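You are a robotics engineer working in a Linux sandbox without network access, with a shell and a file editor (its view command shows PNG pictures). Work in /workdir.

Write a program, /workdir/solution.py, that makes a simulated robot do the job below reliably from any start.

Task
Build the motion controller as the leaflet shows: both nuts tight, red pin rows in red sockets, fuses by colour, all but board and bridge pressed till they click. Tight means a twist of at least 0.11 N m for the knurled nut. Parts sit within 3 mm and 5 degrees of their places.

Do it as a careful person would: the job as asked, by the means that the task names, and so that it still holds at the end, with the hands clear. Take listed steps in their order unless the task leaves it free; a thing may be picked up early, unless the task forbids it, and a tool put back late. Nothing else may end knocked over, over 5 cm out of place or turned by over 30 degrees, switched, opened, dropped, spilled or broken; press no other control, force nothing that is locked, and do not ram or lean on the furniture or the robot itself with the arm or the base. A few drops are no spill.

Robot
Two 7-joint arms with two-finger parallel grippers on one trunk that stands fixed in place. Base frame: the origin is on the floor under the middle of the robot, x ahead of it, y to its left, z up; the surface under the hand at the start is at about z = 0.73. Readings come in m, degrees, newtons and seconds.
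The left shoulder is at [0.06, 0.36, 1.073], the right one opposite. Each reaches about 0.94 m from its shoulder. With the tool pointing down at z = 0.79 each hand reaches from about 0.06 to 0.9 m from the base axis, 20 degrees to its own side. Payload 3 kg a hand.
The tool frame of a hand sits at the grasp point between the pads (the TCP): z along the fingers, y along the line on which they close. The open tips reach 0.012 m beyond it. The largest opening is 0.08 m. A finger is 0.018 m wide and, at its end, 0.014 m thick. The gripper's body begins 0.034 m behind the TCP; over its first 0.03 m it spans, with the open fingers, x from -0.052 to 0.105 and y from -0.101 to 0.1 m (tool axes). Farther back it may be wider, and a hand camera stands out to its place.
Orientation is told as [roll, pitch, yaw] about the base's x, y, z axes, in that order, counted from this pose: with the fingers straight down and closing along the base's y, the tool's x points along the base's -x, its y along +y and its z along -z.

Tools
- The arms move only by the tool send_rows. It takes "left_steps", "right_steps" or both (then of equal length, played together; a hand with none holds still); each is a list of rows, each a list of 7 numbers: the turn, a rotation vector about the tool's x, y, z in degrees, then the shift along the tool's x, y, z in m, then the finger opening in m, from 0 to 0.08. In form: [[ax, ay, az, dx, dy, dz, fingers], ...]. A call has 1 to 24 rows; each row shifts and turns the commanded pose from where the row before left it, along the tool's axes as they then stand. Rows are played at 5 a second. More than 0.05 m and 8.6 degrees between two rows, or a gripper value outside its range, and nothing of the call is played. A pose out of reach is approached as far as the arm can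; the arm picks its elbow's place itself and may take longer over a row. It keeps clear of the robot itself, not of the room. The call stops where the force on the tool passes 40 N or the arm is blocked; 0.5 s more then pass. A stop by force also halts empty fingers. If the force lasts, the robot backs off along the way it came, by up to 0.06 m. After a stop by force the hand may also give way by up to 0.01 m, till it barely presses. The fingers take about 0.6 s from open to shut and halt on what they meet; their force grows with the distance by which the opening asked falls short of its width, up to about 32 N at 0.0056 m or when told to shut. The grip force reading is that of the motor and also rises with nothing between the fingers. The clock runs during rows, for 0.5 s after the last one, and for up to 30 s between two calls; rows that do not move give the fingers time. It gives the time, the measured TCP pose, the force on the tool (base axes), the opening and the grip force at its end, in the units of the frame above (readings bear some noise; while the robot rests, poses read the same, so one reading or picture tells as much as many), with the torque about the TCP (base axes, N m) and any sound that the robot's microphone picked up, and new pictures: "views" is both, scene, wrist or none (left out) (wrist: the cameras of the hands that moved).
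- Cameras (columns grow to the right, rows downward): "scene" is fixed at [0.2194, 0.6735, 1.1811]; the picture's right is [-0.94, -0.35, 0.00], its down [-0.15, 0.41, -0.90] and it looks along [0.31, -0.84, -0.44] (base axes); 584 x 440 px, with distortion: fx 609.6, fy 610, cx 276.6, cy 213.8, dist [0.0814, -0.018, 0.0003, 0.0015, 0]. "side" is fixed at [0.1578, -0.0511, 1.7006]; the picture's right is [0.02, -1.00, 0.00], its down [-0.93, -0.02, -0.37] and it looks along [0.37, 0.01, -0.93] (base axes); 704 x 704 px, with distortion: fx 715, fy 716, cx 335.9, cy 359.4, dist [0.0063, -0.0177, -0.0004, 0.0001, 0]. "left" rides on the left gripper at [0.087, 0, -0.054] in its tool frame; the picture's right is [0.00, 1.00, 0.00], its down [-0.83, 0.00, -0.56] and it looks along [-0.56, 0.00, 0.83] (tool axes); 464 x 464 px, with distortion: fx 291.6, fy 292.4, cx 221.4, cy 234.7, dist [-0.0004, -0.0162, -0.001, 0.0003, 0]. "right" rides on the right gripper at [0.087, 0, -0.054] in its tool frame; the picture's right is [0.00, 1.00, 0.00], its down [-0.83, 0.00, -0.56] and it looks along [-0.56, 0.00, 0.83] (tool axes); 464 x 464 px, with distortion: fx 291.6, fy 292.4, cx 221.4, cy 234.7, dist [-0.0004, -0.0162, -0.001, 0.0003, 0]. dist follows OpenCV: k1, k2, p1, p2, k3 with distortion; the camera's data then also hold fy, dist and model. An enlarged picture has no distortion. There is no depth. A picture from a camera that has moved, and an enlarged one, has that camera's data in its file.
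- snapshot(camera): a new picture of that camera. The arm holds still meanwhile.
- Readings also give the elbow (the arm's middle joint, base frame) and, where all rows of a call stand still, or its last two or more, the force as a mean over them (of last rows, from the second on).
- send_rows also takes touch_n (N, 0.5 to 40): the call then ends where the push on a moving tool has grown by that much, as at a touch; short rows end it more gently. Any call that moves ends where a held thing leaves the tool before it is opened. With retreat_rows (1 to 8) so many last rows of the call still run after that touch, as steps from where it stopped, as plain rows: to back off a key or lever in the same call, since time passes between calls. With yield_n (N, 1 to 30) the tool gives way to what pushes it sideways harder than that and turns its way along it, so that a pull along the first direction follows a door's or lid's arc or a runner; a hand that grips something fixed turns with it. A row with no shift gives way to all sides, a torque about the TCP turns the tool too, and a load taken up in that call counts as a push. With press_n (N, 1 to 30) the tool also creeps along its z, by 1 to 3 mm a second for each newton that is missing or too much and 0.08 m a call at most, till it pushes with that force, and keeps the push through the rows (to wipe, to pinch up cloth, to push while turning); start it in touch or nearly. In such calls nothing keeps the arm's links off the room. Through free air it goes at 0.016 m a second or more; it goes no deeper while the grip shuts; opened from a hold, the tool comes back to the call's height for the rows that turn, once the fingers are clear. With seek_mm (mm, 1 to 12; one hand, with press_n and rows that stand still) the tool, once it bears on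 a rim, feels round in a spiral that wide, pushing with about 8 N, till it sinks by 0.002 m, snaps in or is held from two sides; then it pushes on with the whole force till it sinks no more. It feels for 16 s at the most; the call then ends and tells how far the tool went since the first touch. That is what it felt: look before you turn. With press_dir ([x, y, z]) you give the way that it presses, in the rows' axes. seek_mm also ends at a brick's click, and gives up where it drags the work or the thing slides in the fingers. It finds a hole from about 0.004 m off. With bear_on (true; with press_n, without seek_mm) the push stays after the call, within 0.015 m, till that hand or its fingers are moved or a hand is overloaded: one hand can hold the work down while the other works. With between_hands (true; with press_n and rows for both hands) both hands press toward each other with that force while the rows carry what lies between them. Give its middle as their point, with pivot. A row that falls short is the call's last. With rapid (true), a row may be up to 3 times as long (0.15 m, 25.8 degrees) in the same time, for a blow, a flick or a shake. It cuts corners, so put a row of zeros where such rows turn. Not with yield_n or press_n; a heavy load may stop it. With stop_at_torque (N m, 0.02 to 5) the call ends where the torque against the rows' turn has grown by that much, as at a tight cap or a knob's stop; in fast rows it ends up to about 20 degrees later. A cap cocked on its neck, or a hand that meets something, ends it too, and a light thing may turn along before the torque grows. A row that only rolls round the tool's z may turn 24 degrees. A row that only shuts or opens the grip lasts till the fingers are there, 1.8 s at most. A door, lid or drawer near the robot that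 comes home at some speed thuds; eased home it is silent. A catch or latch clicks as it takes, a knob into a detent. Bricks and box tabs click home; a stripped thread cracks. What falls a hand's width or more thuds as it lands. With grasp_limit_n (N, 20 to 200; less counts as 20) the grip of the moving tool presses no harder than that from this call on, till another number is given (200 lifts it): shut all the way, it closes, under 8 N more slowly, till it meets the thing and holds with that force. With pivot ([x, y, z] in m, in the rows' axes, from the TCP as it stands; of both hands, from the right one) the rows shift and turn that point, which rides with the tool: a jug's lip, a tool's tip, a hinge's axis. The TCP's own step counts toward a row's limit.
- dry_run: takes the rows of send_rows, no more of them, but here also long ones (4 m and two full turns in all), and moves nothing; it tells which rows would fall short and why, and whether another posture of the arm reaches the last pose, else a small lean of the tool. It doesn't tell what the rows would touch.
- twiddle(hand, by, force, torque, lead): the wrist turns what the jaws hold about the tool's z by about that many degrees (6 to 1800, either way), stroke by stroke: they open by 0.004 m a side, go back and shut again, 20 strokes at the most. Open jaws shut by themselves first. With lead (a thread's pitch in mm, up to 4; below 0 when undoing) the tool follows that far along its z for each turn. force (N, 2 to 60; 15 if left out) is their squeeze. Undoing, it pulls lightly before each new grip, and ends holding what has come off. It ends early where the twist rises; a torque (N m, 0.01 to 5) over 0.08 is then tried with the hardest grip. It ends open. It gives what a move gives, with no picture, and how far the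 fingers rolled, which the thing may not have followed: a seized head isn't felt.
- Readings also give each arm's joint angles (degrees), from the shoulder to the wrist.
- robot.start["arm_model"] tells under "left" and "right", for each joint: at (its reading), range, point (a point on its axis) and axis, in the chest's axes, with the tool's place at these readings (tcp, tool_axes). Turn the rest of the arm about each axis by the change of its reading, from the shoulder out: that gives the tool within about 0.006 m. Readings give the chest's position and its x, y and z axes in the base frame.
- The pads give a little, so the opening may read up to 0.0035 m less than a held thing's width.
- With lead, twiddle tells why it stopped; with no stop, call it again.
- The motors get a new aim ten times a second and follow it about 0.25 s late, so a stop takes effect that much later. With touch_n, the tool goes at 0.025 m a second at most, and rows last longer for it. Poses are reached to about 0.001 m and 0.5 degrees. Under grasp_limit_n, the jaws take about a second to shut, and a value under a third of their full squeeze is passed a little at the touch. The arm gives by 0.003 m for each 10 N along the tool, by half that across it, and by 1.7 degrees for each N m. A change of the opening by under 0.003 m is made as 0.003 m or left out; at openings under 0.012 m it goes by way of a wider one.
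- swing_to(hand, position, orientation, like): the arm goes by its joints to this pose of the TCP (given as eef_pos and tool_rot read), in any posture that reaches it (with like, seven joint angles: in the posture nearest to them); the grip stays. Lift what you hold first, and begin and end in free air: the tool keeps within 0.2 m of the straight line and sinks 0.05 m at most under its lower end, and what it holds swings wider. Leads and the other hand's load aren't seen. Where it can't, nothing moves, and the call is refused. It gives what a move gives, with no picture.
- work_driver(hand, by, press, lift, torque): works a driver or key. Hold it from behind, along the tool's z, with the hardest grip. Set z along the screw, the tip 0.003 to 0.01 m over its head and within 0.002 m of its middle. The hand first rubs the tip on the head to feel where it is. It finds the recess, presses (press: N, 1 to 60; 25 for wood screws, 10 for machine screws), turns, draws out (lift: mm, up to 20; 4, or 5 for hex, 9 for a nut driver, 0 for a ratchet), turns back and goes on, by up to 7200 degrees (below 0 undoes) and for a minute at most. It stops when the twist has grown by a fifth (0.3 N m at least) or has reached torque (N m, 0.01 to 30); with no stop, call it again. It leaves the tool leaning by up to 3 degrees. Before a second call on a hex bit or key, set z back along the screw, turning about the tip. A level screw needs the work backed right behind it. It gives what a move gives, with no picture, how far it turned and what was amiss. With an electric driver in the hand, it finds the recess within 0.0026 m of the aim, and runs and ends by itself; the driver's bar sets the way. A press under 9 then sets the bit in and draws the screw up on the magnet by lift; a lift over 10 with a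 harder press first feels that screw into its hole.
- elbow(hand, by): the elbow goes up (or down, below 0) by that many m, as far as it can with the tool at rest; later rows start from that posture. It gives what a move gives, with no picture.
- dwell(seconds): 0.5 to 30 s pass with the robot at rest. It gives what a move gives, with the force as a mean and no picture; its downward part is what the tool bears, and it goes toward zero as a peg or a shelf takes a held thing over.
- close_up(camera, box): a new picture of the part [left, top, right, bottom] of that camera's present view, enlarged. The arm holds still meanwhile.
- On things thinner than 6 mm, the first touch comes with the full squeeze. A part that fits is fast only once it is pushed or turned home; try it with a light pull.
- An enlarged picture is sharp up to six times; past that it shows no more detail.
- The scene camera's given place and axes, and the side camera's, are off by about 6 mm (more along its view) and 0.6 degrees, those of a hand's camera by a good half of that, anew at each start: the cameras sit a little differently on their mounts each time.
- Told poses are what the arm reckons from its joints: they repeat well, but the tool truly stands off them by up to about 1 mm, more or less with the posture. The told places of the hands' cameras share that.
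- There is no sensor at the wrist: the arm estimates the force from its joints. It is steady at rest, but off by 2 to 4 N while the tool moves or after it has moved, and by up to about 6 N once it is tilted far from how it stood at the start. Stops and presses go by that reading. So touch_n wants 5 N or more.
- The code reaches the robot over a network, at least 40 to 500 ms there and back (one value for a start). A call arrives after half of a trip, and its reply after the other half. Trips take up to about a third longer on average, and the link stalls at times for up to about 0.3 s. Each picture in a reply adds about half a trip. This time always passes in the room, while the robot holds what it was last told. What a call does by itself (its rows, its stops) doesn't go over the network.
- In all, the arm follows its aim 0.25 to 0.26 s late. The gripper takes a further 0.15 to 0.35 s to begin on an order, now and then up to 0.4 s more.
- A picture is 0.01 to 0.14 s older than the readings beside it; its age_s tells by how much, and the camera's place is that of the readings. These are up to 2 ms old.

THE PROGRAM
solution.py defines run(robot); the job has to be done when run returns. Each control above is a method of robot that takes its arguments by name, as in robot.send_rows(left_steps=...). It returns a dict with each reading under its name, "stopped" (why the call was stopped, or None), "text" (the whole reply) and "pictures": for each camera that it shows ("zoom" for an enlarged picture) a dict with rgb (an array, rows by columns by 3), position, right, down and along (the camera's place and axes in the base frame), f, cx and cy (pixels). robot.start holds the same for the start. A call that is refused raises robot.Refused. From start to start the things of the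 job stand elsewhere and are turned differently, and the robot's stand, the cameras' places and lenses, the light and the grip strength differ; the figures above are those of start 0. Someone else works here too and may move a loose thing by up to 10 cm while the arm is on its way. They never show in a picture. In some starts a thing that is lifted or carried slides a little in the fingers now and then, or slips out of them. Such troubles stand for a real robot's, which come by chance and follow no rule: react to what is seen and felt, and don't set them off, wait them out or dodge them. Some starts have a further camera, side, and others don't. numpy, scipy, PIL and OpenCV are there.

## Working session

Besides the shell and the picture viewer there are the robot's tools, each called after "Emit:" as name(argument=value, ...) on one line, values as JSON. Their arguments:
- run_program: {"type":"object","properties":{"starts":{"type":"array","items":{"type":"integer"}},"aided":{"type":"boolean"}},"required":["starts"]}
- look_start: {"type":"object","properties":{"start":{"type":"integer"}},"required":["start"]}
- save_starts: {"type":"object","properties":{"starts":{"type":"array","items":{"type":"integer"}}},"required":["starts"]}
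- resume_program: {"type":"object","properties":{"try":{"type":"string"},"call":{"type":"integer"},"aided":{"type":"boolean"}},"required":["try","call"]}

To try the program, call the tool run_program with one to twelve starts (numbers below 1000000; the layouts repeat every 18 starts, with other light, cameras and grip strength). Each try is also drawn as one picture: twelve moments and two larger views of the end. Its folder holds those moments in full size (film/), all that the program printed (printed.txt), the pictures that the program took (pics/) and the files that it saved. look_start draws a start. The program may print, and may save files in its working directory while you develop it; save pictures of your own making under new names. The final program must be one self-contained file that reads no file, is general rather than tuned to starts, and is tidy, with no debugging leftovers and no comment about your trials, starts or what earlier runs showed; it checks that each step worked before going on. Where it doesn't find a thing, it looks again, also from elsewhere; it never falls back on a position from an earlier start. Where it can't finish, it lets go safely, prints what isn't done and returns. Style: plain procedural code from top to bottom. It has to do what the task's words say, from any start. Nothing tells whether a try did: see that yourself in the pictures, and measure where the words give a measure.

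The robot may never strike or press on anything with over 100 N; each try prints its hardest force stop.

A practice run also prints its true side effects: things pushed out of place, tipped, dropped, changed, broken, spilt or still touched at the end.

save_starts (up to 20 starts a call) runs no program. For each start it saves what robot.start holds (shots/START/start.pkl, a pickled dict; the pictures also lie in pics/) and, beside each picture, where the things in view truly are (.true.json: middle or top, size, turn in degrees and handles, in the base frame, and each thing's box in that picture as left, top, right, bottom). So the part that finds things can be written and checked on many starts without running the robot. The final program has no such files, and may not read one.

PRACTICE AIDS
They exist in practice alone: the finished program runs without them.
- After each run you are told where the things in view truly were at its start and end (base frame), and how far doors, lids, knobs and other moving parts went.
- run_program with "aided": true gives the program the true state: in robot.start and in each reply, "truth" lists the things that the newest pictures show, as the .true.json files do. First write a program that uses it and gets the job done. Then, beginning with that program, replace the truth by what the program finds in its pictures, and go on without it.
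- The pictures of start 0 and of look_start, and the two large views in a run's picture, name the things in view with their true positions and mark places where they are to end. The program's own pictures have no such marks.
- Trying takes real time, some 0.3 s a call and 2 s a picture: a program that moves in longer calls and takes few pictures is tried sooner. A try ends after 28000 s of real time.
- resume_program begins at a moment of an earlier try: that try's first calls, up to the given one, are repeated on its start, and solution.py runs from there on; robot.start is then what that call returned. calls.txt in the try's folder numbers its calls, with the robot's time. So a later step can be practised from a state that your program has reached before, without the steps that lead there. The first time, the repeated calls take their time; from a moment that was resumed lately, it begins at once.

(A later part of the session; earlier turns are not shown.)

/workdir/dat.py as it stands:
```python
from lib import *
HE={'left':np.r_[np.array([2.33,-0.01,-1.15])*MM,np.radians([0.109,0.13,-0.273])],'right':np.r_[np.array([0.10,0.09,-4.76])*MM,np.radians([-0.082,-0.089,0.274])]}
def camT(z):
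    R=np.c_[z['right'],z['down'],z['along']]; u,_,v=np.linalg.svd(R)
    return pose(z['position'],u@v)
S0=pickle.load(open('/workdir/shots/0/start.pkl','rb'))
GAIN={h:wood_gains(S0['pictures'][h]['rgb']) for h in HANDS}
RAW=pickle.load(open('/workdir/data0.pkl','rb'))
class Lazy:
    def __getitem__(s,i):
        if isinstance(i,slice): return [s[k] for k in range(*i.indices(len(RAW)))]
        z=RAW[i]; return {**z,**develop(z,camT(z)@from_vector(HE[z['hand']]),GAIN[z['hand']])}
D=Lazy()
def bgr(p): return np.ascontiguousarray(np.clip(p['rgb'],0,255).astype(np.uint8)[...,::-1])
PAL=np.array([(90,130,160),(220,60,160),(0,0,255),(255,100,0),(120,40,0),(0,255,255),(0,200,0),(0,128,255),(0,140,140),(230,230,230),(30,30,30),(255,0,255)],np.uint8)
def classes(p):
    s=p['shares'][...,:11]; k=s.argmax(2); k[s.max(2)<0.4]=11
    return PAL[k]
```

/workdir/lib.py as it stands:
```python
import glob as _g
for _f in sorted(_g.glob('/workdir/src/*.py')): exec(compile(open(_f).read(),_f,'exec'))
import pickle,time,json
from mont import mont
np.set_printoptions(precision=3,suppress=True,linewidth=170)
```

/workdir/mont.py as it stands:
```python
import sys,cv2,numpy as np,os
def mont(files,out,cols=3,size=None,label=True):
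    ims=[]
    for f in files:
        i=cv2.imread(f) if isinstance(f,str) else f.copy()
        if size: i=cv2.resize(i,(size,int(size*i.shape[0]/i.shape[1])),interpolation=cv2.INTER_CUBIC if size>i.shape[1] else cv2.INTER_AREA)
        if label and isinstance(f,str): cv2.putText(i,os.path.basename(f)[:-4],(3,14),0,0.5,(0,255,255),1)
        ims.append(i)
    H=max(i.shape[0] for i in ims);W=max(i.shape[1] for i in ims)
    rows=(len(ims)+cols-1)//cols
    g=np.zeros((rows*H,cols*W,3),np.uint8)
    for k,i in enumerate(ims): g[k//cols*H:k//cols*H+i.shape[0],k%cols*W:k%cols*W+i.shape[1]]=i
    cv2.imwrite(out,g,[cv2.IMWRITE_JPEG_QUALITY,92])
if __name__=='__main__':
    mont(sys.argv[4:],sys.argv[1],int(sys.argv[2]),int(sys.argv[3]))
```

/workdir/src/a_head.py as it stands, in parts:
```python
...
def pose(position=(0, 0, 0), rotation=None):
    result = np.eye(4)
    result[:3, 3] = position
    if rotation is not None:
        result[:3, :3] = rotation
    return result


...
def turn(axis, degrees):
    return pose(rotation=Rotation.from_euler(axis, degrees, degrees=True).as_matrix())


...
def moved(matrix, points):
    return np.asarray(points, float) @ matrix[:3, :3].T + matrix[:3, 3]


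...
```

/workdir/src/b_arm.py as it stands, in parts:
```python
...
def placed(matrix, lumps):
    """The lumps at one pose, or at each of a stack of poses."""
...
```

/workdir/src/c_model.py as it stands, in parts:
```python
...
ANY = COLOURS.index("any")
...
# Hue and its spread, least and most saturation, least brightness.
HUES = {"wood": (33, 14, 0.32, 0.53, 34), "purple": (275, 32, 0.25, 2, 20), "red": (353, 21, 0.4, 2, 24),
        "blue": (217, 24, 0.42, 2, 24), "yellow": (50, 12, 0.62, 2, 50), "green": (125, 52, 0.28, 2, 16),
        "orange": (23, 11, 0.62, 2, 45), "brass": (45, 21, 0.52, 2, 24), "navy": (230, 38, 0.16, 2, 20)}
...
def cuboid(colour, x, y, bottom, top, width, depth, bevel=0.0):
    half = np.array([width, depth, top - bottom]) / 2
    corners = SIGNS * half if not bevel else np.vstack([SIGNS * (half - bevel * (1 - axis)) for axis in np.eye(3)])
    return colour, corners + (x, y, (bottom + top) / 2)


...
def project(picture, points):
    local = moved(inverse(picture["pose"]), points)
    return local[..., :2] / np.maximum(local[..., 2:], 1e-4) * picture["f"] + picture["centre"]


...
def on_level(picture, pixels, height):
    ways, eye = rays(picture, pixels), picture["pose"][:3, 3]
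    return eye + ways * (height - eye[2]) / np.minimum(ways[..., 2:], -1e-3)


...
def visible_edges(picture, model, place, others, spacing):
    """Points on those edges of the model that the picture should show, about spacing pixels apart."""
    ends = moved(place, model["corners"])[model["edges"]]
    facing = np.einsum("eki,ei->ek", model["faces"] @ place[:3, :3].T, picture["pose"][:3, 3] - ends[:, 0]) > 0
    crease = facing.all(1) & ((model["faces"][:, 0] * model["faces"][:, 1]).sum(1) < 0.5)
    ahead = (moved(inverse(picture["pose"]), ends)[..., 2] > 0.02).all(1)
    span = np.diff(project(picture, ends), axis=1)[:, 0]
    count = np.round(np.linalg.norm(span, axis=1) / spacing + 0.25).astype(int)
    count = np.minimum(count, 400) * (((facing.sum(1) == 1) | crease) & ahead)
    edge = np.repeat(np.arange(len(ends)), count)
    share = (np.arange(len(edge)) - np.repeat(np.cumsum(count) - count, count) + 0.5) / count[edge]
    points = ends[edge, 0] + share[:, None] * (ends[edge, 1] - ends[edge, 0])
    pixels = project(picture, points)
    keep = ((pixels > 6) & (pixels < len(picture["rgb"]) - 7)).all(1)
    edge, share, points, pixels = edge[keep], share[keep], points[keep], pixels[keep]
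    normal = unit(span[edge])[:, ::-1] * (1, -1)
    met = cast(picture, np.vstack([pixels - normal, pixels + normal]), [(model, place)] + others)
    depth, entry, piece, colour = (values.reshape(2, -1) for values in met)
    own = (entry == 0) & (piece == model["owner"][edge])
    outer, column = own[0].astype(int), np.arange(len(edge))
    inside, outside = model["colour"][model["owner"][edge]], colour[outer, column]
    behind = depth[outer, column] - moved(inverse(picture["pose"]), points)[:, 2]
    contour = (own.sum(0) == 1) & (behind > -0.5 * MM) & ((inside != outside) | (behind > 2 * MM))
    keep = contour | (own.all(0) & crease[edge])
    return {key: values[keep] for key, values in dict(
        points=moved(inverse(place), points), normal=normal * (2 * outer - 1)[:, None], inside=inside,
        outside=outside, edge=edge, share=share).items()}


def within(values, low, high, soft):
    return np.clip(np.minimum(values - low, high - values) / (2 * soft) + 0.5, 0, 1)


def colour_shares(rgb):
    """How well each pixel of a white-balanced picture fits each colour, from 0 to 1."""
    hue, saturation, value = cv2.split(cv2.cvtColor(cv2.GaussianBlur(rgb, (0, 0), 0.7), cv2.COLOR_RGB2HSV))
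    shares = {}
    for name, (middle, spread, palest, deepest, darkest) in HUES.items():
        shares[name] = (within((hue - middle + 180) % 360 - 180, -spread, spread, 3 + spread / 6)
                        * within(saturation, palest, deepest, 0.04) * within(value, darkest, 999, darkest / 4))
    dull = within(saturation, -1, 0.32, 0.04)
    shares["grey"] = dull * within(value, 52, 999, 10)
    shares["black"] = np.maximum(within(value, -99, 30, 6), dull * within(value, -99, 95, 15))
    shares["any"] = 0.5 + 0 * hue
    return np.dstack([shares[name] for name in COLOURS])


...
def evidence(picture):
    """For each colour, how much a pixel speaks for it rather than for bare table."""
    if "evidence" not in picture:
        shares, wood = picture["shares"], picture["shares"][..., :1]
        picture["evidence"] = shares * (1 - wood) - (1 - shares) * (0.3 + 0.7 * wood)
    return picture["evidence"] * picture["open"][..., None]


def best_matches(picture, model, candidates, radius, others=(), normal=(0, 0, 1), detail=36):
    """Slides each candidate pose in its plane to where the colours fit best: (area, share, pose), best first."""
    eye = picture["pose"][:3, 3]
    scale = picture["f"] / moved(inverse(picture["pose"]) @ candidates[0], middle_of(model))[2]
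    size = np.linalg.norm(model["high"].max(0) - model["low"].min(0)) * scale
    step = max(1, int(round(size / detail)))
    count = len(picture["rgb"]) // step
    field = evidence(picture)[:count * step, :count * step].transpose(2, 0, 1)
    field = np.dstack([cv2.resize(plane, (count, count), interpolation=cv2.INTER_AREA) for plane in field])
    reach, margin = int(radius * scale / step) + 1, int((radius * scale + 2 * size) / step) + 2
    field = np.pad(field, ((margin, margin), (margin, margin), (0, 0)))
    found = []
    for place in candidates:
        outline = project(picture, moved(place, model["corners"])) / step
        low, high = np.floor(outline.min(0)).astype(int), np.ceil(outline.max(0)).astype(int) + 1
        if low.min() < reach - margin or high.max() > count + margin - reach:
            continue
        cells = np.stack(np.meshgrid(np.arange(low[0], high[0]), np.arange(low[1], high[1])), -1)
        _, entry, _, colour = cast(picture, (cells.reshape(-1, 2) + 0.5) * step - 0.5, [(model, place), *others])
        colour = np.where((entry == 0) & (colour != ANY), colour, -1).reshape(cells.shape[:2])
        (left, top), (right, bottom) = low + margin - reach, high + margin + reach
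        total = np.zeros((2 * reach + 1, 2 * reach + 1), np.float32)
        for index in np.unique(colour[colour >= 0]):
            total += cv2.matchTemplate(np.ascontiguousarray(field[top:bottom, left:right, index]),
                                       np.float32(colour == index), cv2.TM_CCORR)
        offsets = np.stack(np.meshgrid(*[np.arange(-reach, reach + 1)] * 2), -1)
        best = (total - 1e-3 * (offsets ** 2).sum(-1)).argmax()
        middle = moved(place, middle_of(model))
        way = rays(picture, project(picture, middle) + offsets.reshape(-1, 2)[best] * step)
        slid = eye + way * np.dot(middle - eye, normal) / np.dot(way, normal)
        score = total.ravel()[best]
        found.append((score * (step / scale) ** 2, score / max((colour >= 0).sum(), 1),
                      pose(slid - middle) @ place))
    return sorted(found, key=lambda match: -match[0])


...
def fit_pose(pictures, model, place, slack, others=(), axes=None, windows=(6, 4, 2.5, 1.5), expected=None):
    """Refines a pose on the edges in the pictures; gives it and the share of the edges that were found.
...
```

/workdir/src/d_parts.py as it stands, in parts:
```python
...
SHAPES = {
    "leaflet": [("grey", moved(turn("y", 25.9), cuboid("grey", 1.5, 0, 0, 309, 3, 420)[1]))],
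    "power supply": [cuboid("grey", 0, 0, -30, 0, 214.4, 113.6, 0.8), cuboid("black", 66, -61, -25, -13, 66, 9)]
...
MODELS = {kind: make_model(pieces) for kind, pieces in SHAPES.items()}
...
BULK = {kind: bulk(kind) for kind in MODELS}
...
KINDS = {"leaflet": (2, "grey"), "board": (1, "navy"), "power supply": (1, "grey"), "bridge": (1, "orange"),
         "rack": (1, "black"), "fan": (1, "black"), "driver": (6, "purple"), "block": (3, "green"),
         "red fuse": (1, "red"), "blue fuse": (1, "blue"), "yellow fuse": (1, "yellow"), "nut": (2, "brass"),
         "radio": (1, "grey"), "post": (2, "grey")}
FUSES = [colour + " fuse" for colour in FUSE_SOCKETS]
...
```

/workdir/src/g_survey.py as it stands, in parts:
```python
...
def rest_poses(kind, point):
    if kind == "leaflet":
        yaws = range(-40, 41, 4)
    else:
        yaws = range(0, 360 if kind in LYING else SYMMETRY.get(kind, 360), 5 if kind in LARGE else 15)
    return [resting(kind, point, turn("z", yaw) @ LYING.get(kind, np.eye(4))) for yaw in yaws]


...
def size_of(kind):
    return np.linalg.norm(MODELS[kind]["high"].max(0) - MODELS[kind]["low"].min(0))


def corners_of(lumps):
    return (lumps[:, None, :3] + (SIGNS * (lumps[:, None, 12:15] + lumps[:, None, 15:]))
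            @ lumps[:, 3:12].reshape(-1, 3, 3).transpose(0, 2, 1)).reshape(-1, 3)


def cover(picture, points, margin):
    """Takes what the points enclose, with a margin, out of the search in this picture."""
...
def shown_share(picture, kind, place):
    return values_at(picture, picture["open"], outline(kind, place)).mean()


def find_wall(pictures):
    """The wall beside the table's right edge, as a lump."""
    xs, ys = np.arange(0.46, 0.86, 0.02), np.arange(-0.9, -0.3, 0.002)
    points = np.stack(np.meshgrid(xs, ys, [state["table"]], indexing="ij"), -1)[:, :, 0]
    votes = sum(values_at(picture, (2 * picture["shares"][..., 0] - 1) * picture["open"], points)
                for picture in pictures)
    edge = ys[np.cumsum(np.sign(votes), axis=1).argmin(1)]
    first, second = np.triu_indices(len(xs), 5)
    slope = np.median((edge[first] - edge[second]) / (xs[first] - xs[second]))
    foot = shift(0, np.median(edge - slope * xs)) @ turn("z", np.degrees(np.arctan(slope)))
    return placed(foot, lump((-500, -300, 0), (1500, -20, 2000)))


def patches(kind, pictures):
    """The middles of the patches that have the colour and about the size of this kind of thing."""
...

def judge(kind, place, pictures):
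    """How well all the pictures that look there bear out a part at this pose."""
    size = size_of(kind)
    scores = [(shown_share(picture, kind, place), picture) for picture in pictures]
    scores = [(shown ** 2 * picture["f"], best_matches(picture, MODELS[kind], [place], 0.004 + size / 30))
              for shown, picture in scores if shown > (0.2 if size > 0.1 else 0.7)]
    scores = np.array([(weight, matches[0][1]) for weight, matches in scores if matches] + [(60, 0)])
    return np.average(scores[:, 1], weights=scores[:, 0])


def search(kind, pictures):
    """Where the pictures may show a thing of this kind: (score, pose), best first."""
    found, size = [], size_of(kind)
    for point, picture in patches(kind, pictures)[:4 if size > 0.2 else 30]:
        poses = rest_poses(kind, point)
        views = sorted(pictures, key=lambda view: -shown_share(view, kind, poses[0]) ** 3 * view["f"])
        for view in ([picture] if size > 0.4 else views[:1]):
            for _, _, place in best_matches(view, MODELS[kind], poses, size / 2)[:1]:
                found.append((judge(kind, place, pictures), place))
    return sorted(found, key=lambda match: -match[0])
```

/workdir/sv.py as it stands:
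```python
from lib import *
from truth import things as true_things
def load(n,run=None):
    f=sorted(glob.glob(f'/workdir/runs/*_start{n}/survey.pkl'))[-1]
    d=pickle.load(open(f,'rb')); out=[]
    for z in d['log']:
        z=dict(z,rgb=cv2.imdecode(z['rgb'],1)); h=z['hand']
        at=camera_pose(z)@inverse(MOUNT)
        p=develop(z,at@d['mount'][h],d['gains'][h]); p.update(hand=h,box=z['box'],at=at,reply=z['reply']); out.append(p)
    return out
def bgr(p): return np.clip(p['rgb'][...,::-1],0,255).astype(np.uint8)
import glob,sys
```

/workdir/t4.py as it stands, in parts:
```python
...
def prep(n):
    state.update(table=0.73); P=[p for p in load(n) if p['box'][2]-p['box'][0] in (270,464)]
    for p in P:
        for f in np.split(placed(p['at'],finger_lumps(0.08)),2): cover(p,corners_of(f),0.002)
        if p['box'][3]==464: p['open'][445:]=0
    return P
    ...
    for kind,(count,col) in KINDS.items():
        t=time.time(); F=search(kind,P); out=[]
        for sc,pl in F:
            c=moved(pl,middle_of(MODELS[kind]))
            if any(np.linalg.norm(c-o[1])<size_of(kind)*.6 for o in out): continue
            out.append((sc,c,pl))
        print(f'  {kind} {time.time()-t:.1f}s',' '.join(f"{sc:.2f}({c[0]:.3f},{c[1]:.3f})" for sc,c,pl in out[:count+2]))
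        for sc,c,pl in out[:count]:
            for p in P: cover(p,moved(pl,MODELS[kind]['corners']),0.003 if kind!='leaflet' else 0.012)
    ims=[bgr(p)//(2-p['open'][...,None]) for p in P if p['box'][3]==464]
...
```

View /workdir/v/a.jpg

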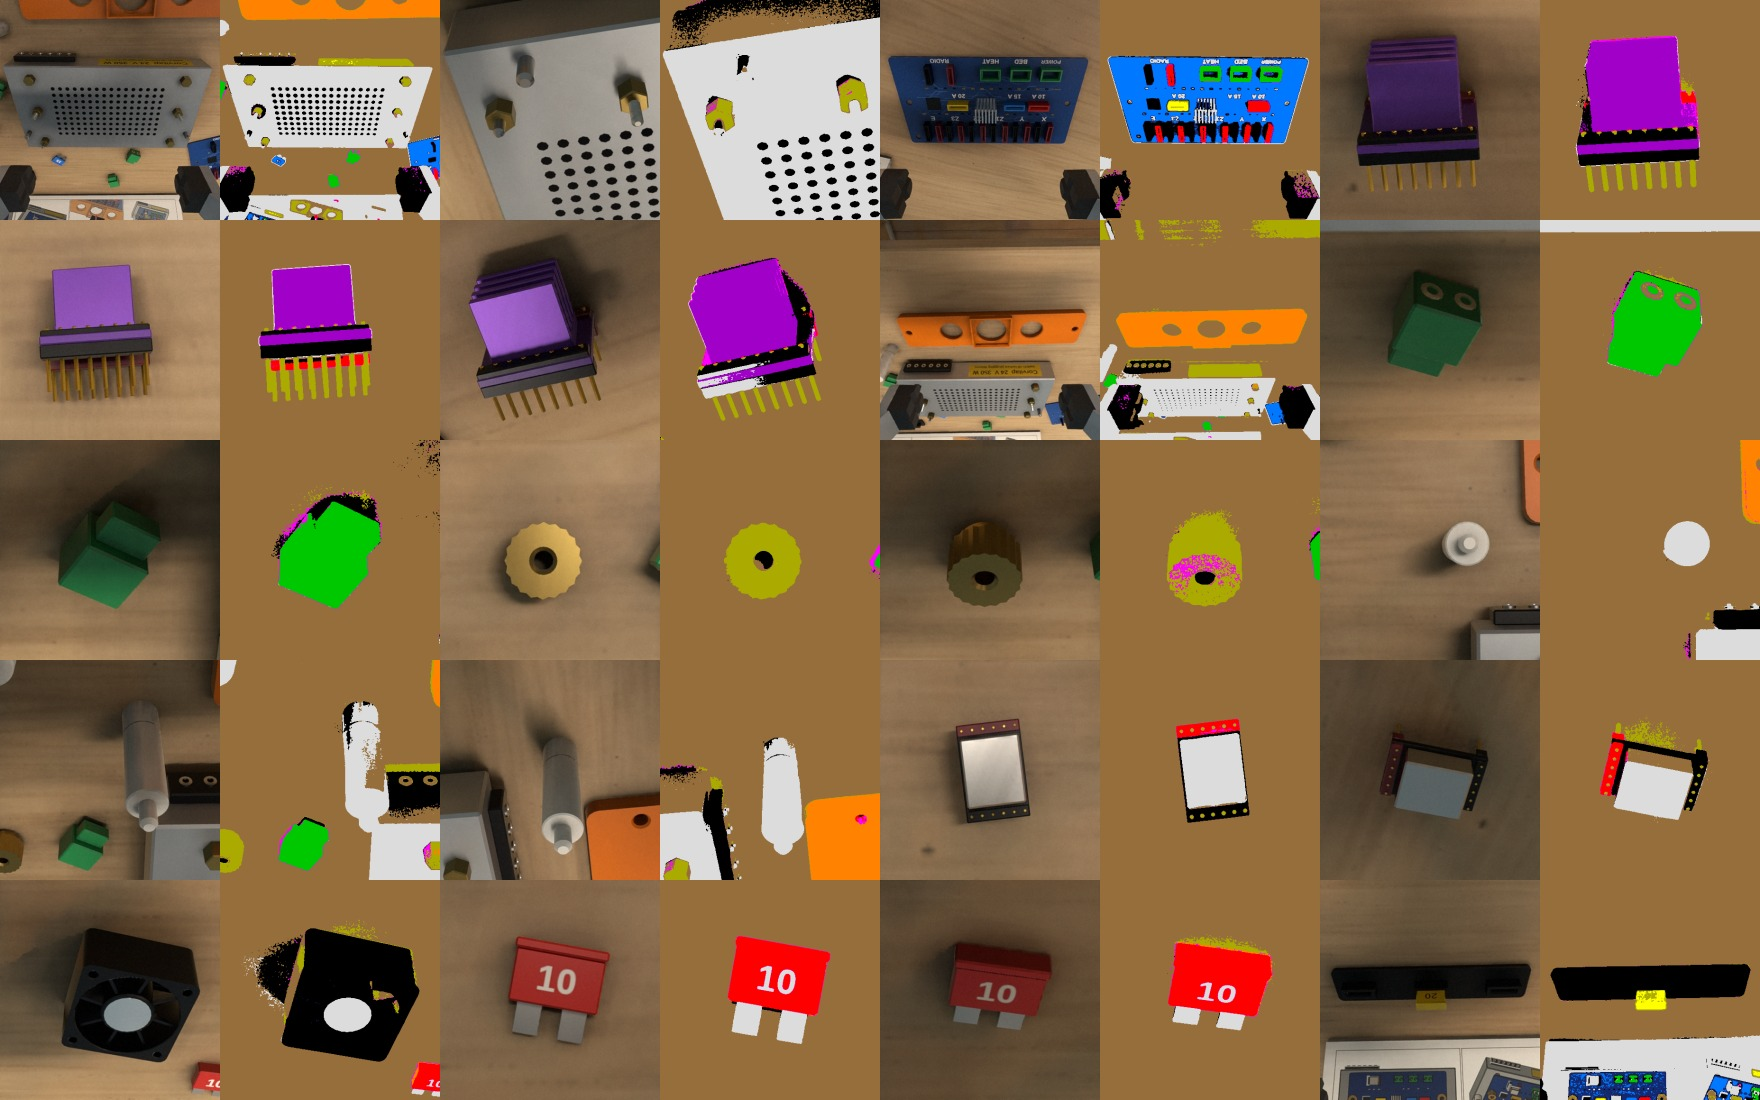

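```bash
cd /workdir && python3 - <<'EOF'
s=open('src/c_model.py').read()
s=s.replace('''        picture["evidence"] = shares * (1 - wood) - (1 - shares) * (0.3 + 0.7 * wood)
''','''        picture["evidence"] = shares * (1 - wood) - (1 - shares) * (0.3 + 0.7 * wood)
        picture["evidence"][..., :1] = wood - 1
''')
s=s.replace('''normal=(0, 0, 1), detail=36):
    """Slides each candidate pose in its plane to where the colours fit best: (area, share, pose), best first."""
''','''normal=(0, 0, 1), detail=36, rim=0.0):
    """Slides each candidate pose in its plane to where the colours fit best: (area, share, pose), best first.

    With a rim, bare table is expected that far round the outline.
    """
''')
s=s.replace('''    found = []
    for place in candidates:
        outline = project(picture, moved(place, model["corners"])) / step
        low, high = np.floor(outline.min(0)).astype(int), np.ceil(outline.max(0)).astype(int) + 1
''','''    found, rim = [], int(np.ceil(rim * scale / step))
    for place in candidates:
        outline = project(picture, moved(place, model["corners"])) / step
        low, high = np.floor(outline.min(0)).astype(int) - rim, np.ceil(outline.max(0)).astype(int) + 1 + rim
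''')
s=s.replace('''        colour = np.where((entry == 0) & (colour != ANY), colour, -1).reshape(cells.shape[:2])
''','''        entry, colour = entry.reshape(cells.shape[:2]), colour.reshape(cells.shape[:2])
        around = cv2.dilate(np.uint8(entry == 0), np.ones((2 * rim + 1, 2 * rim + 1), np.uint8)) & (entry < 0)
        colour = np.where((entry == 0) & (colour != ANY), colour, around - 1.0).astype(int)
''')
s=s.replace("score / max((colour >= 0).sum(), 1)","score / max((colour > 0).sum(), 1)")
s=s.replace('(33, 14, 0.32, 0.53, 34)','(33, 14, 0.31, 0.53, 34)').replace("within(saturation, -1, 0.32, 0.04)","within(saturation, -1, 0.31, 0.04)")
open('src/c_model.py','w').write(s)
s=open('src/d_parts.py').read()
s=s.replace('''cuboid("grey", 1.5, 0, 0, 309, 3, 420)[1]))],''','''cuboid("grey", 1.5, 0, 0, 100, 3, 420)[1]))],''')
open('src/d_parts.py','w').write(s)
s=open('src/g_survey.py').read()
s=s.replace("xs, ys = np.arange(0.46, 0.86, 0.02), np.arange(-0.9, -0.3, 0.002)","xs, ys = np.arange(0.42, 0.8, 0.02), np.arange(-0.9, -0.3, 0.002)")
s=s.replace("    edge = ys[np.cumsum(np.sign(votes), axis=1).argmin(1)]","    edge = ys[cv2.erode(np.uint8(votes > 0), np.ones((1, 9), np.uint8), anchor=(0, 0)).argmax(1)]")
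s=s.replace("[place], 0.004 + size / 30))","[place], 0.004 + size / 30, rim=size / 9))")
s=s.replace("poses, size / 2)[:1]","poses, size / 2, rim=size / 18)[:1]")
open('src/g_survey.py','w').write(s)
s=open('t4.py').read()
s=s.replace("cover(p,moved(pl,MODELS[kind]['corners']),0.003 if kind!='leaflet' else 0.012)","cover(p,moved(pl,MODELS[kind]['corners']) if kind!='leaflet' else corners_of(placed(pl,BULK[kind])),0.003 if kind!='leaflet' else 0.012)")
open('t4.py','w').write(s)
EOF
python3 t4.py 0 3
```

```text
0 wall [ 0.5   -0.688  1.   ] [1. 0. 0.]
  leaflet 0.6s 0.06(0.796,-0.181) 0.01(1.007,0.203) -0.13(0.479,-0.052)
  board 1.4s 0.55(0.601,0.093)
  power supply 2.1s 0.33(0.504,-0.126) 0.22(0.795,0.456) 0.02(0.796,-0.358)
  bridge 0.3s 0.44(0.385,-0.112)
  rack 1.3s 0.56(0.670,-0.329) 0.16(0.215,-0.486) 0.02(0.230,-0.299)
  fan 1.0s 0.57(0.522,-0.430) 0.49(0.229,-0.453) 0.44(0.229,0.176)
  driver 0.9s 0.26(0.469,0.235) 0.24(0.380,0.202) 0.16(0.443,0.119) 0.14(0.386,0.154) 0.13(0.569,0.258) 0.13(0.423,0.057)
  block 0.4s 0.75(0.490,-0.270) 0.74(0.673,-0.122) 0.72(0.613,-0.092)
  red fuse 0.4s 0.51(0.582,-0.390) 0.00(0.793,-0.407) 0.00(0.912,-0.522)
  blue fuse 0.2s 0.30(0.623,-0.212) 0.00(0.768,-0.396)
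  yellow fuse 0.3s 0.00(0.677,-0.327) -0.57(0.554,-0.303) -0.74(0.512,-0.292)
  nut 1.2s 0.56(0.495,-0.308) 0.32(0.555,-0.300) 0.00(0.754,-0.131) 0.00(0.753,-0.185)
  radio 3.1s 0.30(0.394,-0.347) 0.06(0.695,0.531) 0.03(0.727,-0.138)
  post 0.7s 0.57(0.366,-0.290) 0.48(0.420,-0.246) 0.03(0.724,-0.002) 0.00(0.699,0.532)
3 wall [ 0.5  -0.69  1.  ] [1. 0. 0.]
  leaflet 0.4s 0.08(0.868,-0.034) 0.03(0.862,0.594) 0.00(0.185,-0.330)
  board 1.4s 0.55(0.623,0.078) 0.00(0.943,-0.138)
  power supply 2.2s 0.35(0.572,-0.149) 0.17(0.247,-0.486) 0.16(0.835,-0.184)
  bridge 0.3s 0.43(0.381,-0.119) 0.00(0.968,-0.158)
  rack 1.2s 0.63(0.648,-0.342) 0.00(0.876,-0.149) 0.00(0.851,0.434)
  fan 1.4s 0.58(0.511,-0.443) 0.23(0.255,-0.305) 0.19(0.236,0.174)
  driver 1.1s 0.29(0.488,0.140) 0.28(0.386,0.216) 0.26(0.450,0.185) 0.23(0.501,0.247) 0.23(0.450,0.059) 0.22(0.449,0.275) 0.00(0.828,-0.195) 0.00(0.827,-0.169)
  block 0.9s 0.77(0.524,-0.341) 0.76(0.396,-0.262) 0.68(0.785,-0.426) 0.00(0.822,-0.177) 0.00(0.834,-0.086)
  red fuse 0.6s 0.52(0.684,-0.452) 0.00(0.838,-0.242) 0.00(0.838,-0.204)
  blue fuse 1.3s 0.35(0.577,-0.319) 0.00(0.592,0.166) 0.00(0.819,-0.118)
  yellow fuse 0.6s 0.56(0.713,-0.366) 0.00(0.821,-0.087) 0.00(0.821,-0.063)
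  nut 1.4s 0.60(0.581,-0.377) 0.45(0.555,-0.275) 0.00(0.822,0.016) 0.00(0.813,-0.008)
  radio 3.4s 0.43(0.357,-0.344) 0.14(0.475,-0.332) 0.08(0.214,-0.297)
  post 1.0s 0.59(0.469,-0.335) 0.56(0.482,-0.294) 0.00(0.481,-0.112) 0.00(0.580,0.142)
```

```bash
cd /workdir && python3 - <<'EOF'
s=open('src/d_parts.py').read()
s=s.replace('''    "leaflet": [("grey", moved(turn("y", 25.9), cuboid("grey", 1.5, 0, 0, 100, 3, 420)[1]))],
''','''    "leaflet": [(colour, moved(turn("y", 25.9), cuboid(colour, 1.5, 0, low, high, 3, 420)[1]))
                for colour, low, high in (("grey", 0, 100), ("any", 100, 309))],
''')
s=s.replace('''         "rack": (1, "black"), "fan": (1, "black"), "driver": (6, "purple"), "block": (3, "green"),
         "red fuse": (1, "red"), "blue fuse": (1, "blue"), "yellow fuse": (1, "yellow"), "nut": (2, "brass"),
         "radio": (1, "grey"), "post": (2, "grey")}''','''         "driver": (6, "purple"), "block": (3, "green"), "red fuse": (1, "red"), "blue fuse": (1, "blue"),
         "yellow fuse": (1, "yellow"), "rack": (1, "black"), "fan": (1, "black"), "nut": (2, "brass"),
         "post": (2, "grey"), "radio": (1, "grey")}''')
open('src/d_parts.py','w').write(s)
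s=open('src/g_survey.py').read()
a=s.index('def judge')
s=s[:a]+'''def judge(kind, place, pictures, rim):
    """How well all the pictures that look there bear out a part at this pose."""
    size = size_of(kind)
    scores = [(shown_share(picture, kind, place), picture) for picture in pictures]
    scores = [(shown ** 2 * picture["f"], best_matches(picture, MODELS[kind], [place], 0.004 + size / 30, rim=rim))
              for shown, picture in scores if shown > (0.2 if size > 0.1 else 0.7)]
    scores = np.array([(weight, matches[0][1]) for weight, matches in scores if matches] + [(30, 0)])
    return np.average(scores[:, 1], weights=scores[:, 0])


def search(kind, pictures):
    """Where the pictures may show a thing of this kind: (score, pose), best first."""
    found, size, model = [], size_of(kind), MODELS[kind]
    rim = min(size / 9, 0.008) if KINDS[kind][1] in ("grey", "black") else 0
    for point, picture in patches(kind, pictures)[:6 if size > 0.2 else 30]:
        poses = rest_poses(kind, point)
        if kind != "leaflet":
            picture = max(pictures, key=lambda view: shown_share(view, kind, poses[0]) ** 3 * view["f"]
                          - 100 * np.linalg.norm(view["pose"][:3, 3] - point))
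        for _, _, place in best_matches(picture, model, poses, size / 2, detail=90 if size > 0.1 else 36, rim=rim)[:1]:
            place, edges = fit_pose([picture], model, place, (size * 50, size * 50, 0.3, 0.3, 0.3, 5))
            found.append((judge(kind, place, pictures, rim), place, edges))
    return sorted(found, key=lambda match: -match[0])
'''
open('src/g_survey.py','w').write(s)
s=open('t4.py').read()
s=s.replace("for sc,pl in F:","for sc,pl,e in F:").replace("out.append((sc,c,pl))","out.append(((sc,e),c,pl))").replace("{sc:.2f}(","{sc[0]:.2f}/{sc[1]:.2f}(")
open('t4.py','w').write(s)
EOF
python3 t4.py 0 1 2 3
```

```text
0 wall [ 0.5   -0.688  1.   ] [1. 0. 0.]
  leaflet 1.1s 0.46/0.34(0.922,-0.199) 0.08/0.33(0.845,0.595) 0.00/0.07(0.217,-0.555) -0.10/0.23(0.512,-0.056)
  board 2.6s 0.61/0.86(0.605,0.094) 0.00/0.18(0.916,-0.237)
  power supply 6.4s 0.37/0.97(0.505,-0.132) 0.33/0.24(0.785,-0.096) -0.02/0.20(0.155,-0.345)
  bridge 0.5s 0.52/0.93(0.385,-0.110) -0.03/0.40(0.801,-0.299)
  driver 1.4s 0.47/0.70(0.469,0.235) 0.39/0.75(0.381,0.202) 0.31/0.79(0.423,0.056) 0.31/0.74(0.443,0.119) 0.30/0.75(0.569,0.258) 0.28/0.69(0.386,0.154) -0.08/0.34(0.747,-0.376) -0.09/0.33(0.747,-0.348)
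  block 1.2s 0.91/0.96(0.490,-0.269) 0.88/0.97(0.673,-0.122) 0.85/0.70(0.613,-0.092) -0.16/0.32(0.753,-0.340) -0.24/0.38(0.768,-0.253)
  red fuse 2.4s 0.73/0.96(0.582,-0.390) 0.04/0.19(0.786,-0.217) 0.04/0.47(0.781,-0.330)
  blue fuse 1.8s 0.60/0.91(0.623,-0.212) 0.32/0.57(0.759,-0.382) 0.31/0.19(0.757,-0.357)
  yellow fuse 0.7s 0.50/0.45(0.668,-0.326) 0.01/0.18(0.747,-0.235) -0.05/0.32(0.766,-0.286)
  rack 2.7s 0.45/0.83(0.668,-0.328) 0.34/0.16(0.215,-0.489) 0.23/0.26(0.216,0.131)
  fan 1.4s 0.61/0.90(0.523,-0.430) 0.52/0.16(0.228,-0.448) 0.47/0.23(0.231,0.176)
  nut 2.0s 0.58/0.81(0.495,-0.307) 0.34/0.80(0.554,-0.298) 0.03/0.00(0.283,-0.347) 0.00/0.38(0.672,-0.328)
  post 0.9s 0.61/0.92(0.366,-0.287) 0.50/0.81(0.419,-0.244) 0.19/0.39(0.394,-0.347) 0.00/0.48(0.792,-0.355)
  radio 4.6s 0.31/0.75(0.395,-0.346) 0.04/0.31(0.695,0.530) 0.03/0.42(0.728,-0.131)
1 wall [ 0.5   -0.736  1.   ] [1. 0. 0.]
  leaflet 0.8s 0.54/0.35(0.921,-0.230) 0.13/0.35(0.848,0.554) 0.00/0.11(0.222,-0.577)
  board 2.7s 0.48/0.80(0.546,0.054) 0.00/0.00(0.146,-0.521) 0.00/0.34(0.883,-0.339)
  power supply 6.3s 0.44/0.94(0.507,-0.195) 0.41/0.23(0.760,-0.134) 0.25/0.28(0.830,0.016)
  bridge 0.6s 0.55/0.88(0.368,-0.058) -0.08/0.47(0.776,-0.267)
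  driver 1.4s 0.57/0.66(0.464,0.198) 0.51/0.73(0.645,-0.239) 0.48/0.66(0.455,0.003) 0.47/0.66(0.411,0.078) 0.47/0.73(0.333,0.172) 0.30/0.68(0.638,-0.017) -0.09/0.36(0.722,-0.344) -0.10/0.37(0.758,-0.231)
  block 1.4s 0.90/0.76(0.370,-0.292) 0.85/0.82(0.491,-0.395) 0.84/0.99(0.606,-0.097) -0.16/0.13(0.729,-0.324) -0.24/0.31(0.745,-0.200)
  red fuse 2.2s 0.77/0.96(0.642,-0.438) 0.07/0.62(0.761,-0.335) 0.05/0.42(0.765,-0.310)
  blue fuse 1.7s 0.55/0.93(0.606,-0.174) 0.40/0.68(0.735,-0.356) 0.37/0.30(0.734,-0.328)
  yellow fuse 0.7s 0.85/0.94(0.589,-0.427) -0.01/0.19(0.723,-0.204) -0.03/0.52(0.734,-0.242)
  rack 3.2s 0.51/0.82(0.585,-0.405) 0.08/0.77(0.226,-0.295) 0.07/0.10(0.216,-0.515)
  fan 2.1s 0.70/0.62(0.346,-0.375) 0.41/0.17(0.228,-0.064) 0.32/0.37(0.272,-0.289)
  nut 1.8s 0.59/0.83(0.475,-0.348) 0.00/0.10(0.759,0.490) 0.00/0.00(1.008,0.049) -0.12/0.21(0.730,-0.083)
  post 1.3s 0.81/0.82(0.490,-0.450) 0.79/0.91(0.409,-0.277) 0.39/0.36(0.332,-0.432) 0.00/0.09(0.218,-0.159)
  radio 5.1s 0.50/0.69(0.328,-0.438) 0.11/0.28(0.695,0.527) -0.00/0.39(0.701,-0.113)
2 wall [ 0.5   -0.688  1.   ] [1. 0. 0.]
  leaflet 0.9s 0.51/0.26(0.919,-0.043) 0.08/0.41(0.845,0.603) 0.00/0.00(0.249,-0.425) -0.39/0.22(0.462,-0.016)
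  board 1.8s 0.66/0.93(0.587,0.108) 0.00/0.29(0.926,-0.167) -0.01/0.42(0.890,0.011)
  power supply 6.3s 0.38/0.24(0.768,0.070) 0.30/0.73(0.526,-0.067) 0.22/0.30(0.803,-0.136)
  bridge 0.6s 0.73/0.92(0.370,-0.169) 0.07/0.30(0.819,-0.158)
  driver 1.4s 0.47/0.75(0.426,0.051) 0.43/0.86(0.370,0.237) 0.39/0.80(0.458,0.124) 0.35/0.77(0.381,0.177) 0.33/0.76(0.345,-0.031) 0.33/0.68(0.376,0.082) -0.09/0.21(0.761,-0.170) -0.11/0.31(0.795,-0.188)
  block 1.3s 0.91/0.96(0.470,-0.369) 0.89/1.00(0.452,-0.472) 0.88/0.98(0.653,-0.238) 0.00/0.34(0.759,-0.041) -0.20/0.40(0.772,-0.195)
  red fuse 1.7s 0.74/0.99(0.556,-0.457) 0.03/0.41(0.816,-0.155) 0.03/0.32(0.515,-0.485)
  blue fuse 2.0s 0.60/0.91(0.553,-0.300) 0.13/0.34(0.765,-0.127) 0.10/0.56(0.767,-0.103)
  yellow fuse 1.4s 0.78/0.84(0.659,-0.322) 0.08/0.16(0.749,-0.073) 0.05/0.06(0.517,-0.043)
  rack 2.7s 0.66/0.90(0.599,-0.341) 0.38/0.13(0.220,-0.489) 0.31/0.20(0.218,0.132)
  fan 1.5s 0.48/0.20(0.232,0.177) 0.45/0.72(0.377,-0.451) 0.40/0.07(0.230,-0.068)
  nut 1.9s 0.79/0.81(0.472,-0.235) 0.69/0.85(0.521,-0.347) 0.09/0.10(0.596,-0.048) 0.02/0.04(0.718,0.483)
  post 1.1s 0.58/0.83(0.475,-0.297) 0.51/0.86(0.554,-0.237) 0.11/0.34(0.504,-0.475) 0.00/0.42(0.792,-0.051)
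  radio 4.7s 0.59/0.65(0.514,-0.485) 0.12/0.31(0.697,0.531) 0.00/0.20(0.264,-0.347)
3 wall [ 0.5  -0.69  1.  ] [1. 0. 0.]
  leaflet 0.9s 0.40/0.34(0.916,-0.058) 0.11/0.20(0.909,0.586) 0.00/0.08(0.230,-0.551) -0.00/0.00(0.223,0.125)
  board 2.9s 0.66/0.88(0.620,0.077) 0.02/0.35(0.903,-0.215)
  power supply 6.1s 0.38/0.85(0.572,-0.147) 0.24/0.02(0.246,-0.487) 0.21/0.33(0.829,-0.180)
  bridge 0.5s 0.59/0.79(0.381,-0.120) 0.04/0.33(0.848,-0.146)
  driver 0.9s 0.50/0.78(0.385,0.216) 0.46/0.75(0.488,0.140) 0.45/0.90(0.447,0.275) 0.43/0.83(0.501,0.247) 0.41/0.76(0.450,0.058) 0.40/0.73(0.450,0.185) 0.00/0.38(0.829,-0.206)
  block 0.9s 0.92/1.00(0.523,-0.342) 0.91/0.93(0.396,-0.261) 0.88/0.98(0.784,-0.426) 0.00/0.57(0.826,-0.106) -0.16/0.29(0.793,-0.207)
  red fuse 0.5s 0.75/0.97(0.684,-0.452) 0.00/0.53(0.838,-0.233) 0.00/0.42(0.834,-0.170)
  blue fuse 1.5s 0.68/0.96(0.577,-0.319) 0.31/0.34(0.798,-0.193) 0.28/0.41(0.808,-0.221)
  yellow fuse 0.7s 0.82/0.88(0.713,-0.365) 0.05/0.20(0.794,-0.097) 0.00/0.10(0.821,-0.055)
  rack 1.6s 0.62/0.86(0.649,-0.342) 0.09/0.75(0.232,-0.298) 0.00/0.34(0.232,-0.448)
  fan 1.2s 0.61/0.73(0.511,-0.442) 0.36/0.33(0.241,-0.292) 0.32/0.24(0.237,0.174)
  nut 1.7s 0.64/0.94(0.581,-0.377) 0.49/0.78(0.555,-0.275) 0.00/0.47(0.813,0.017) 0.00/0.66(0.829,-0.128)
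  post 1.0s 0.62/0.82(0.468,-0.335) 0.61/0.87(0.481,-0.292) 0.20/0.49(0.360,-0.345) 0.08/0.28(0.794,0.132)
  radio 4.4s 0.43/0.82(0.357,-0.343) 0.06/0.16(0.215,-0.293) 0.01/0.40(0.794,0.141)
```

```bash
cd /workdir && cat > t6.py <<'EOF'
from t4 import *
def st(p):
    hsv=cv2.cvtColor(cv2.GaussianBlur(p['rgb'],(0,0),.7),cv2.COLOR_RGB2HSV)
    g=on_level(p,np.stack(np.meshgrid(np.arange(464),np.arange(464)),-1),0.73)
    m=(g[...,0]>.38)&(g[...,0]<.62)&(g[...,1]>-.5)&(g[...,1]<.3)&(p['open']>0)
    m=cv2.erode(np.uint8(m&(p['shares'][...,0]>.3)),np.ones((9,9)))>0
    if m.sum()>1000: return np.percentile(hsv[m][:,0],[.1,2,50,98,99.9])
for n in range(4):
    sat=[s for s in map(st,prep(n)) if s is not None]; print(n,np.min(sat,0),np.max(sat,0))
from dat import D
sat=[s for s in map(st,D[45:83]) if s is not None]; print(n,np.min(sat,0),np.max(sat,0))
for p in prep(1):
    px=project(p,np.array([0.372,-0.243,0.742])); 
    if (px>10).all() and (px<450).all():
        u,v=px.astype(int); hsv=cv2.cvtColor(p['rgb'],cv2.COLOR_RGB2HSV); 
        w=hsv[v-14:v+14,u-14:u+14].reshape(-1,3); w=w[w[:,0]>40]; print(p['pose'][:3,3],len(w),np.percentile(w,[10,50,90],axis=0).T.round(2).tolist())
for i in (65,66,67):
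    w=cv2.cvtColor(cv2.GaussianBlur(D[i]['rgb'],(0,0),.7),cv2.COLOR_RGB2HSV)[180:340,150:310].reshape(-1,3); w=w[(w[:,0]>38)|(w[:,1]>.52)];print(len(w),np.percentile(w,[10,50,90],axis=0).T.round(2).tolist())
EOF
python3 t6.py
```

```text
0 [28.11  29.509 31.468 33.019 33.73 ] [30.113 30.822 32.869 34.063 37.001]
1 [27.498 29.334 31.429 32.482 32.972] [30.205 30.892 32.845 33.906 36.101]
2 [29.288 30.185 31.585 32.663 33.238] [30.995 31.804 33.256 34.65  36.24 ]
3 [28.407 30.    31.261 32.527 33.274] [30.302 31.437 33.118 34.411 35.427]
3 [22.353 27.641 30.306 32.735 33.601] [30.12  31.089 34.685 40.733 44.539]
[ 0.387 -0.354  1.128] 174 [[41.16, 46.02, 48.53], [0.28, 0.34, 0.42], [156.89, 262.97, 280.88]]
[ 0.386 -0.355  1.128] 236 [[42.81, 49.8, 52.01], [0.24, 0.28, 0.4], [175.69, 285.35, 285.35]]
[ 0.386 -0.095  1.128] 221 [[41.06, 42.79, 44.56], [0.52, 0.54, 0.58], [78.33, 101.83, 106.31]]
19082 [[38.4, 39.48, 40.6], [0.57, 0.59, 0.6], [65.32, 169.47, 214.51]]
22188 [[33.05, 41.18, 49.21], [0.51, 0.56, 0.88], [43.03, 66.93, 76.93]]
21347 [[32.94, 47.65, 51.17], [0.49, 0.52, 0.83], [54.4, 77.23, 80.17]]
```

```bash
cd /workdir && python3 - <<'EOF'
s=open('src/c_model.py').read()
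a=s.index('HUES = '); b=s.index('SIGNS =')
s=s[:a]+'''HUES = (("wood", 31, 9.5, 0.31, 0.53, 34), ("purple", 275, 32, 0.25, 2, 20), ("red", 353, 21, 0.4, 2, 24),
        ("blue", 217, 24, 0.42, 2, 24), ("navy", 230, 38, 0.16, 2, 20), ("yellow", 50, 12, 0.62, 2, 50),
        ("green", 125, 52, 0.28, 2, 16), ("orange", 23, 11, 0.56, 2, 45), ("brass", 45, 21, 0.52, 2, 24),
        ("brass", 53, 13, 0.22, 2, 40))
'''+s[b:]
s=s.replace('''    for name, (middle, spread, palest, deepest, darkest) in HUES.items():
        shares[name] = (within((hue - middle + 180) % 360 - 180, -spread, spread, 3 + spread / 6)
                        * within(saturation, palest, deepest, 0.04) * within(value, darkest, 999, darkest / 4))
''','''    for name, middle, spread, palest, deepest, darkest in HUES:
        share = (within((hue - middle + 180) % 360 - 180, -spread, spread, 1.5 + spread / 6)
                 * within(saturation, palest, deepest, 0.04) * within(value, darkest, 999, darkest / 4))
        shares[name] = np.maximum(shares.get(name, 0), share)
''')
s=s.replace("    keep = contour | (own.all(0) & crease[edge])\n","    keep = (contour | (own.all(0) & crease[edge])) & (inside > 0)\n")
open('src/c_model.py','w').write(s)
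s=open('src/d_parts.py').read()
s=s.replace('''(("grey", 0, 100), ("any", 100, 309))],''','''(("grey", 0, 50), ("any", 50, 120))]
    + [cuboid("wood", -15, 0, 0, 0.1, 28, 420)],''')
open('src/d_parts.py','w').write(s)
s=open('src/g_survey.py').read()
s=s.replace('''if KINDS[kind][1] in ("grey", "black") else 0''','''if KINDS[kind][1] in ("grey", "black") and kind != "leaflet" else 0''')
open('src/g_survey.py','w').write(s)
s=open('t4.py').read()
s=s.replace("F=search(kind,P)","F=sorted(search(kind,P),key=lambda f:-f[0]-f[2])").replace("out[:count+2]","out[:count+1]")
open('t4.py','w').write(s)
EOF
python3 t4.py 0 1 2 3 | grep -v -e block -e driver; python3 mont.py v/a.jpg 2 900 v/s0.jpg v/s1.jpg v/s2.jpg v/s3.jpg
```

```text
0 wall [ 0.5   -0.688  1.   ] [1. 0. 0.]
  leaflet 1.0s 0.33/0.43(0.739,-0.192) 0.05/0.61(0.469,-0.044) 0.14/0.20(0.771,0.579)
  board 0.1s 
  power supply 6.1s 0.37/0.21(0.827,0.501) 0.15/0.06(0.200,-0.484)
  bridge 0.4s 0.56/0.91(0.385,-0.111)
  red fuse 0.3s 0.74/0.97(0.582,-0.390) 0.00/0.55(0.428,0.059)
  blue fuse 0.1s 0.00/0.26(0.615,0.182)
  yellow fuse 0.2s 0.57/0.43(0.668,-0.326) 0.00/0.12(0.557,-0.283)
  rack 2.1s 0.46/0.84(0.668,-0.328) 0.18/0.79(0.228,-0.298)
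  fan 0.8s 0.60/0.92(0.523,-0.430) 0.43/0.41(0.273,-0.292)
  nut 1.4s 0.70/0.82(0.495,-0.307) 0.53/0.79(0.554,-0.298) 0.00/0.62(0.199,-0.131)
  post 0.5s 0.61/0.92(0.366,-0.287) 0.50/0.81(0.419,-0.244) 0.16/0.41(0.394,-0.347)
  radio 2.3s 0.32/0.74(0.395,-0.346) 0.33/0.50(0.979,-0.473)
1 wall [ 0.5   -0.736  1.   ] [1. 0. 0.]
  leaflet 0.8s 0.33/0.36(0.715,-0.147) 0.47/0.13(0.220,-0.444) 0.16/0.15(0.778,0.538)
  board 0.9s 0.50/0.81(0.546,0.054)
  power supply 6.7s 0.23/0.91(0.506,-0.197) 0.41/0.21(0.834,0.457)
  bridge 0.4s 0.60/0.90(0.367,-0.058)
  red fuse 0.2s 0.78/0.96(0.642,-0.438)
  blue fuse 0.2s 0.55/0.93(0.606,-0.174)
  yellow fuse 0.1s 0.87/0.94(0.589,-0.427)
  rack 1.6s 0.51/0.82(0.585,-0.405) 0.08/0.57(0.993,-0.508)
  fan 0.4s 0.41/0.17(0.228,-0.064) 0.25/0.32(0.271,0.176)
  nut 0.7s 0.00/0.80(0.376,-0.237) 0.00/0.13(0.718,-0.377) -0.12/0.13(0.889,0.436)
  post 0.5s 0.00/0.42(0.787,-0.358) 0.00/0.41(0.739,-0.380) 0.00/0.34(0.329,0.176)
  radio 2.0s 0.10/0.28(0.697,0.528) 0.00/0.27(0.713,-0.372)
2 wall [ 0.5   -0.688  1.   ] [1. 0. 0.]
  leaflet 1.0s 0.28/0.43(0.727,-0.034) -0.01/0.26(0.957,0.293) -0.00/0.11(0.217,-0.500)
  board 1.3s 0.66/0.93(0.587,0.108)
  power supply 6.1s 0.33/0.80(0.526,-0.084) 0.16/0.26(0.806,0.461)
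  bridge 0.4s 0.78/0.92(0.370,-0.169)
  red fuse 0.2s 0.75/0.99(0.556,-0.457) 0.02/0.45(0.514,-0.486)
  blue fuse 0.4s 0.60/0.91(0.553,-0.300) 0.00/0.28(0.637,0.124)
  yellow fuse 0.3s 0.80/0.85(0.659,-0.322) -0.36/0.58(0.472,-0.237)
  rack 2.2s 0.66/0.90(0.599,-0.341) 0.14/0.62(0.997,-0.282)
  fan 0.7s 0.45/0.72(0.377,-0.451) 0.37/0.41(0.274,-0.293)
  nut 1.7s 0.79/0.84(0.521,-0.347) 0.80/0.81(0.472,-0.235) 0.00/0.47(0.965,-0.220)
  post 0.9s 0.58/0.83(0.475,-0.297) 0.51/0.86(0.554,-0.237) 0.00/0.47(0.617,0.085)
  radio 3.9s 0.60/0.69(0.514,-0.485) 0.00/0.43(0.384,0.176)
3 wall [ 0.5  -0.69  1.  ] [1. 0. 0.]
  leaflet 0.8s 0.37/0.47(0.790,-0.051) 0.12/0.31(0.841,0.588) 0.09/0.20(0.201,0.013)
  board 2.1s 0.66/0.88(0.620,0.077)
  power supply 7.0s 0.39/0.85(0.572,-0.147) 0.08/0.20(0.814,0.512)
  bridge 0.4s 0.61/0.87(0.381,-0.120)
  red fuse 0.1s 0.76/0.97(0.684,-0.452)
  blue fuse 0.2s 0.68/0.96(0.577,-0.319)
  yellow fuse 0.4s 0.84/0.88(0.713,-0.365) -0.42/0.47(0.556,-0.277)
  rack 1.9s 0.62/0.86(0.649,-0.342) 0.09/0.75(0.232,-0.298)
  fan 1.2s 0.61/0.75(0.511,-0.442) 0.36/0.33(0.241,-0.292)
  nut 1.3s 0.71/0.95(0.581,-0.377) 0.63/0.93(0.555,-0.273) 0.00/0.39(0.811,0.572)
  post 1.2s 0.61/0.87(0.481,-0.292) 0.62/0.82(0.468,-0.335) 0.17/0.51(0.360,-0.345)
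  radio 3.2s 0.44/0.82(0.357,-0.343) 0.00/0.54(0.453,0.183)
```

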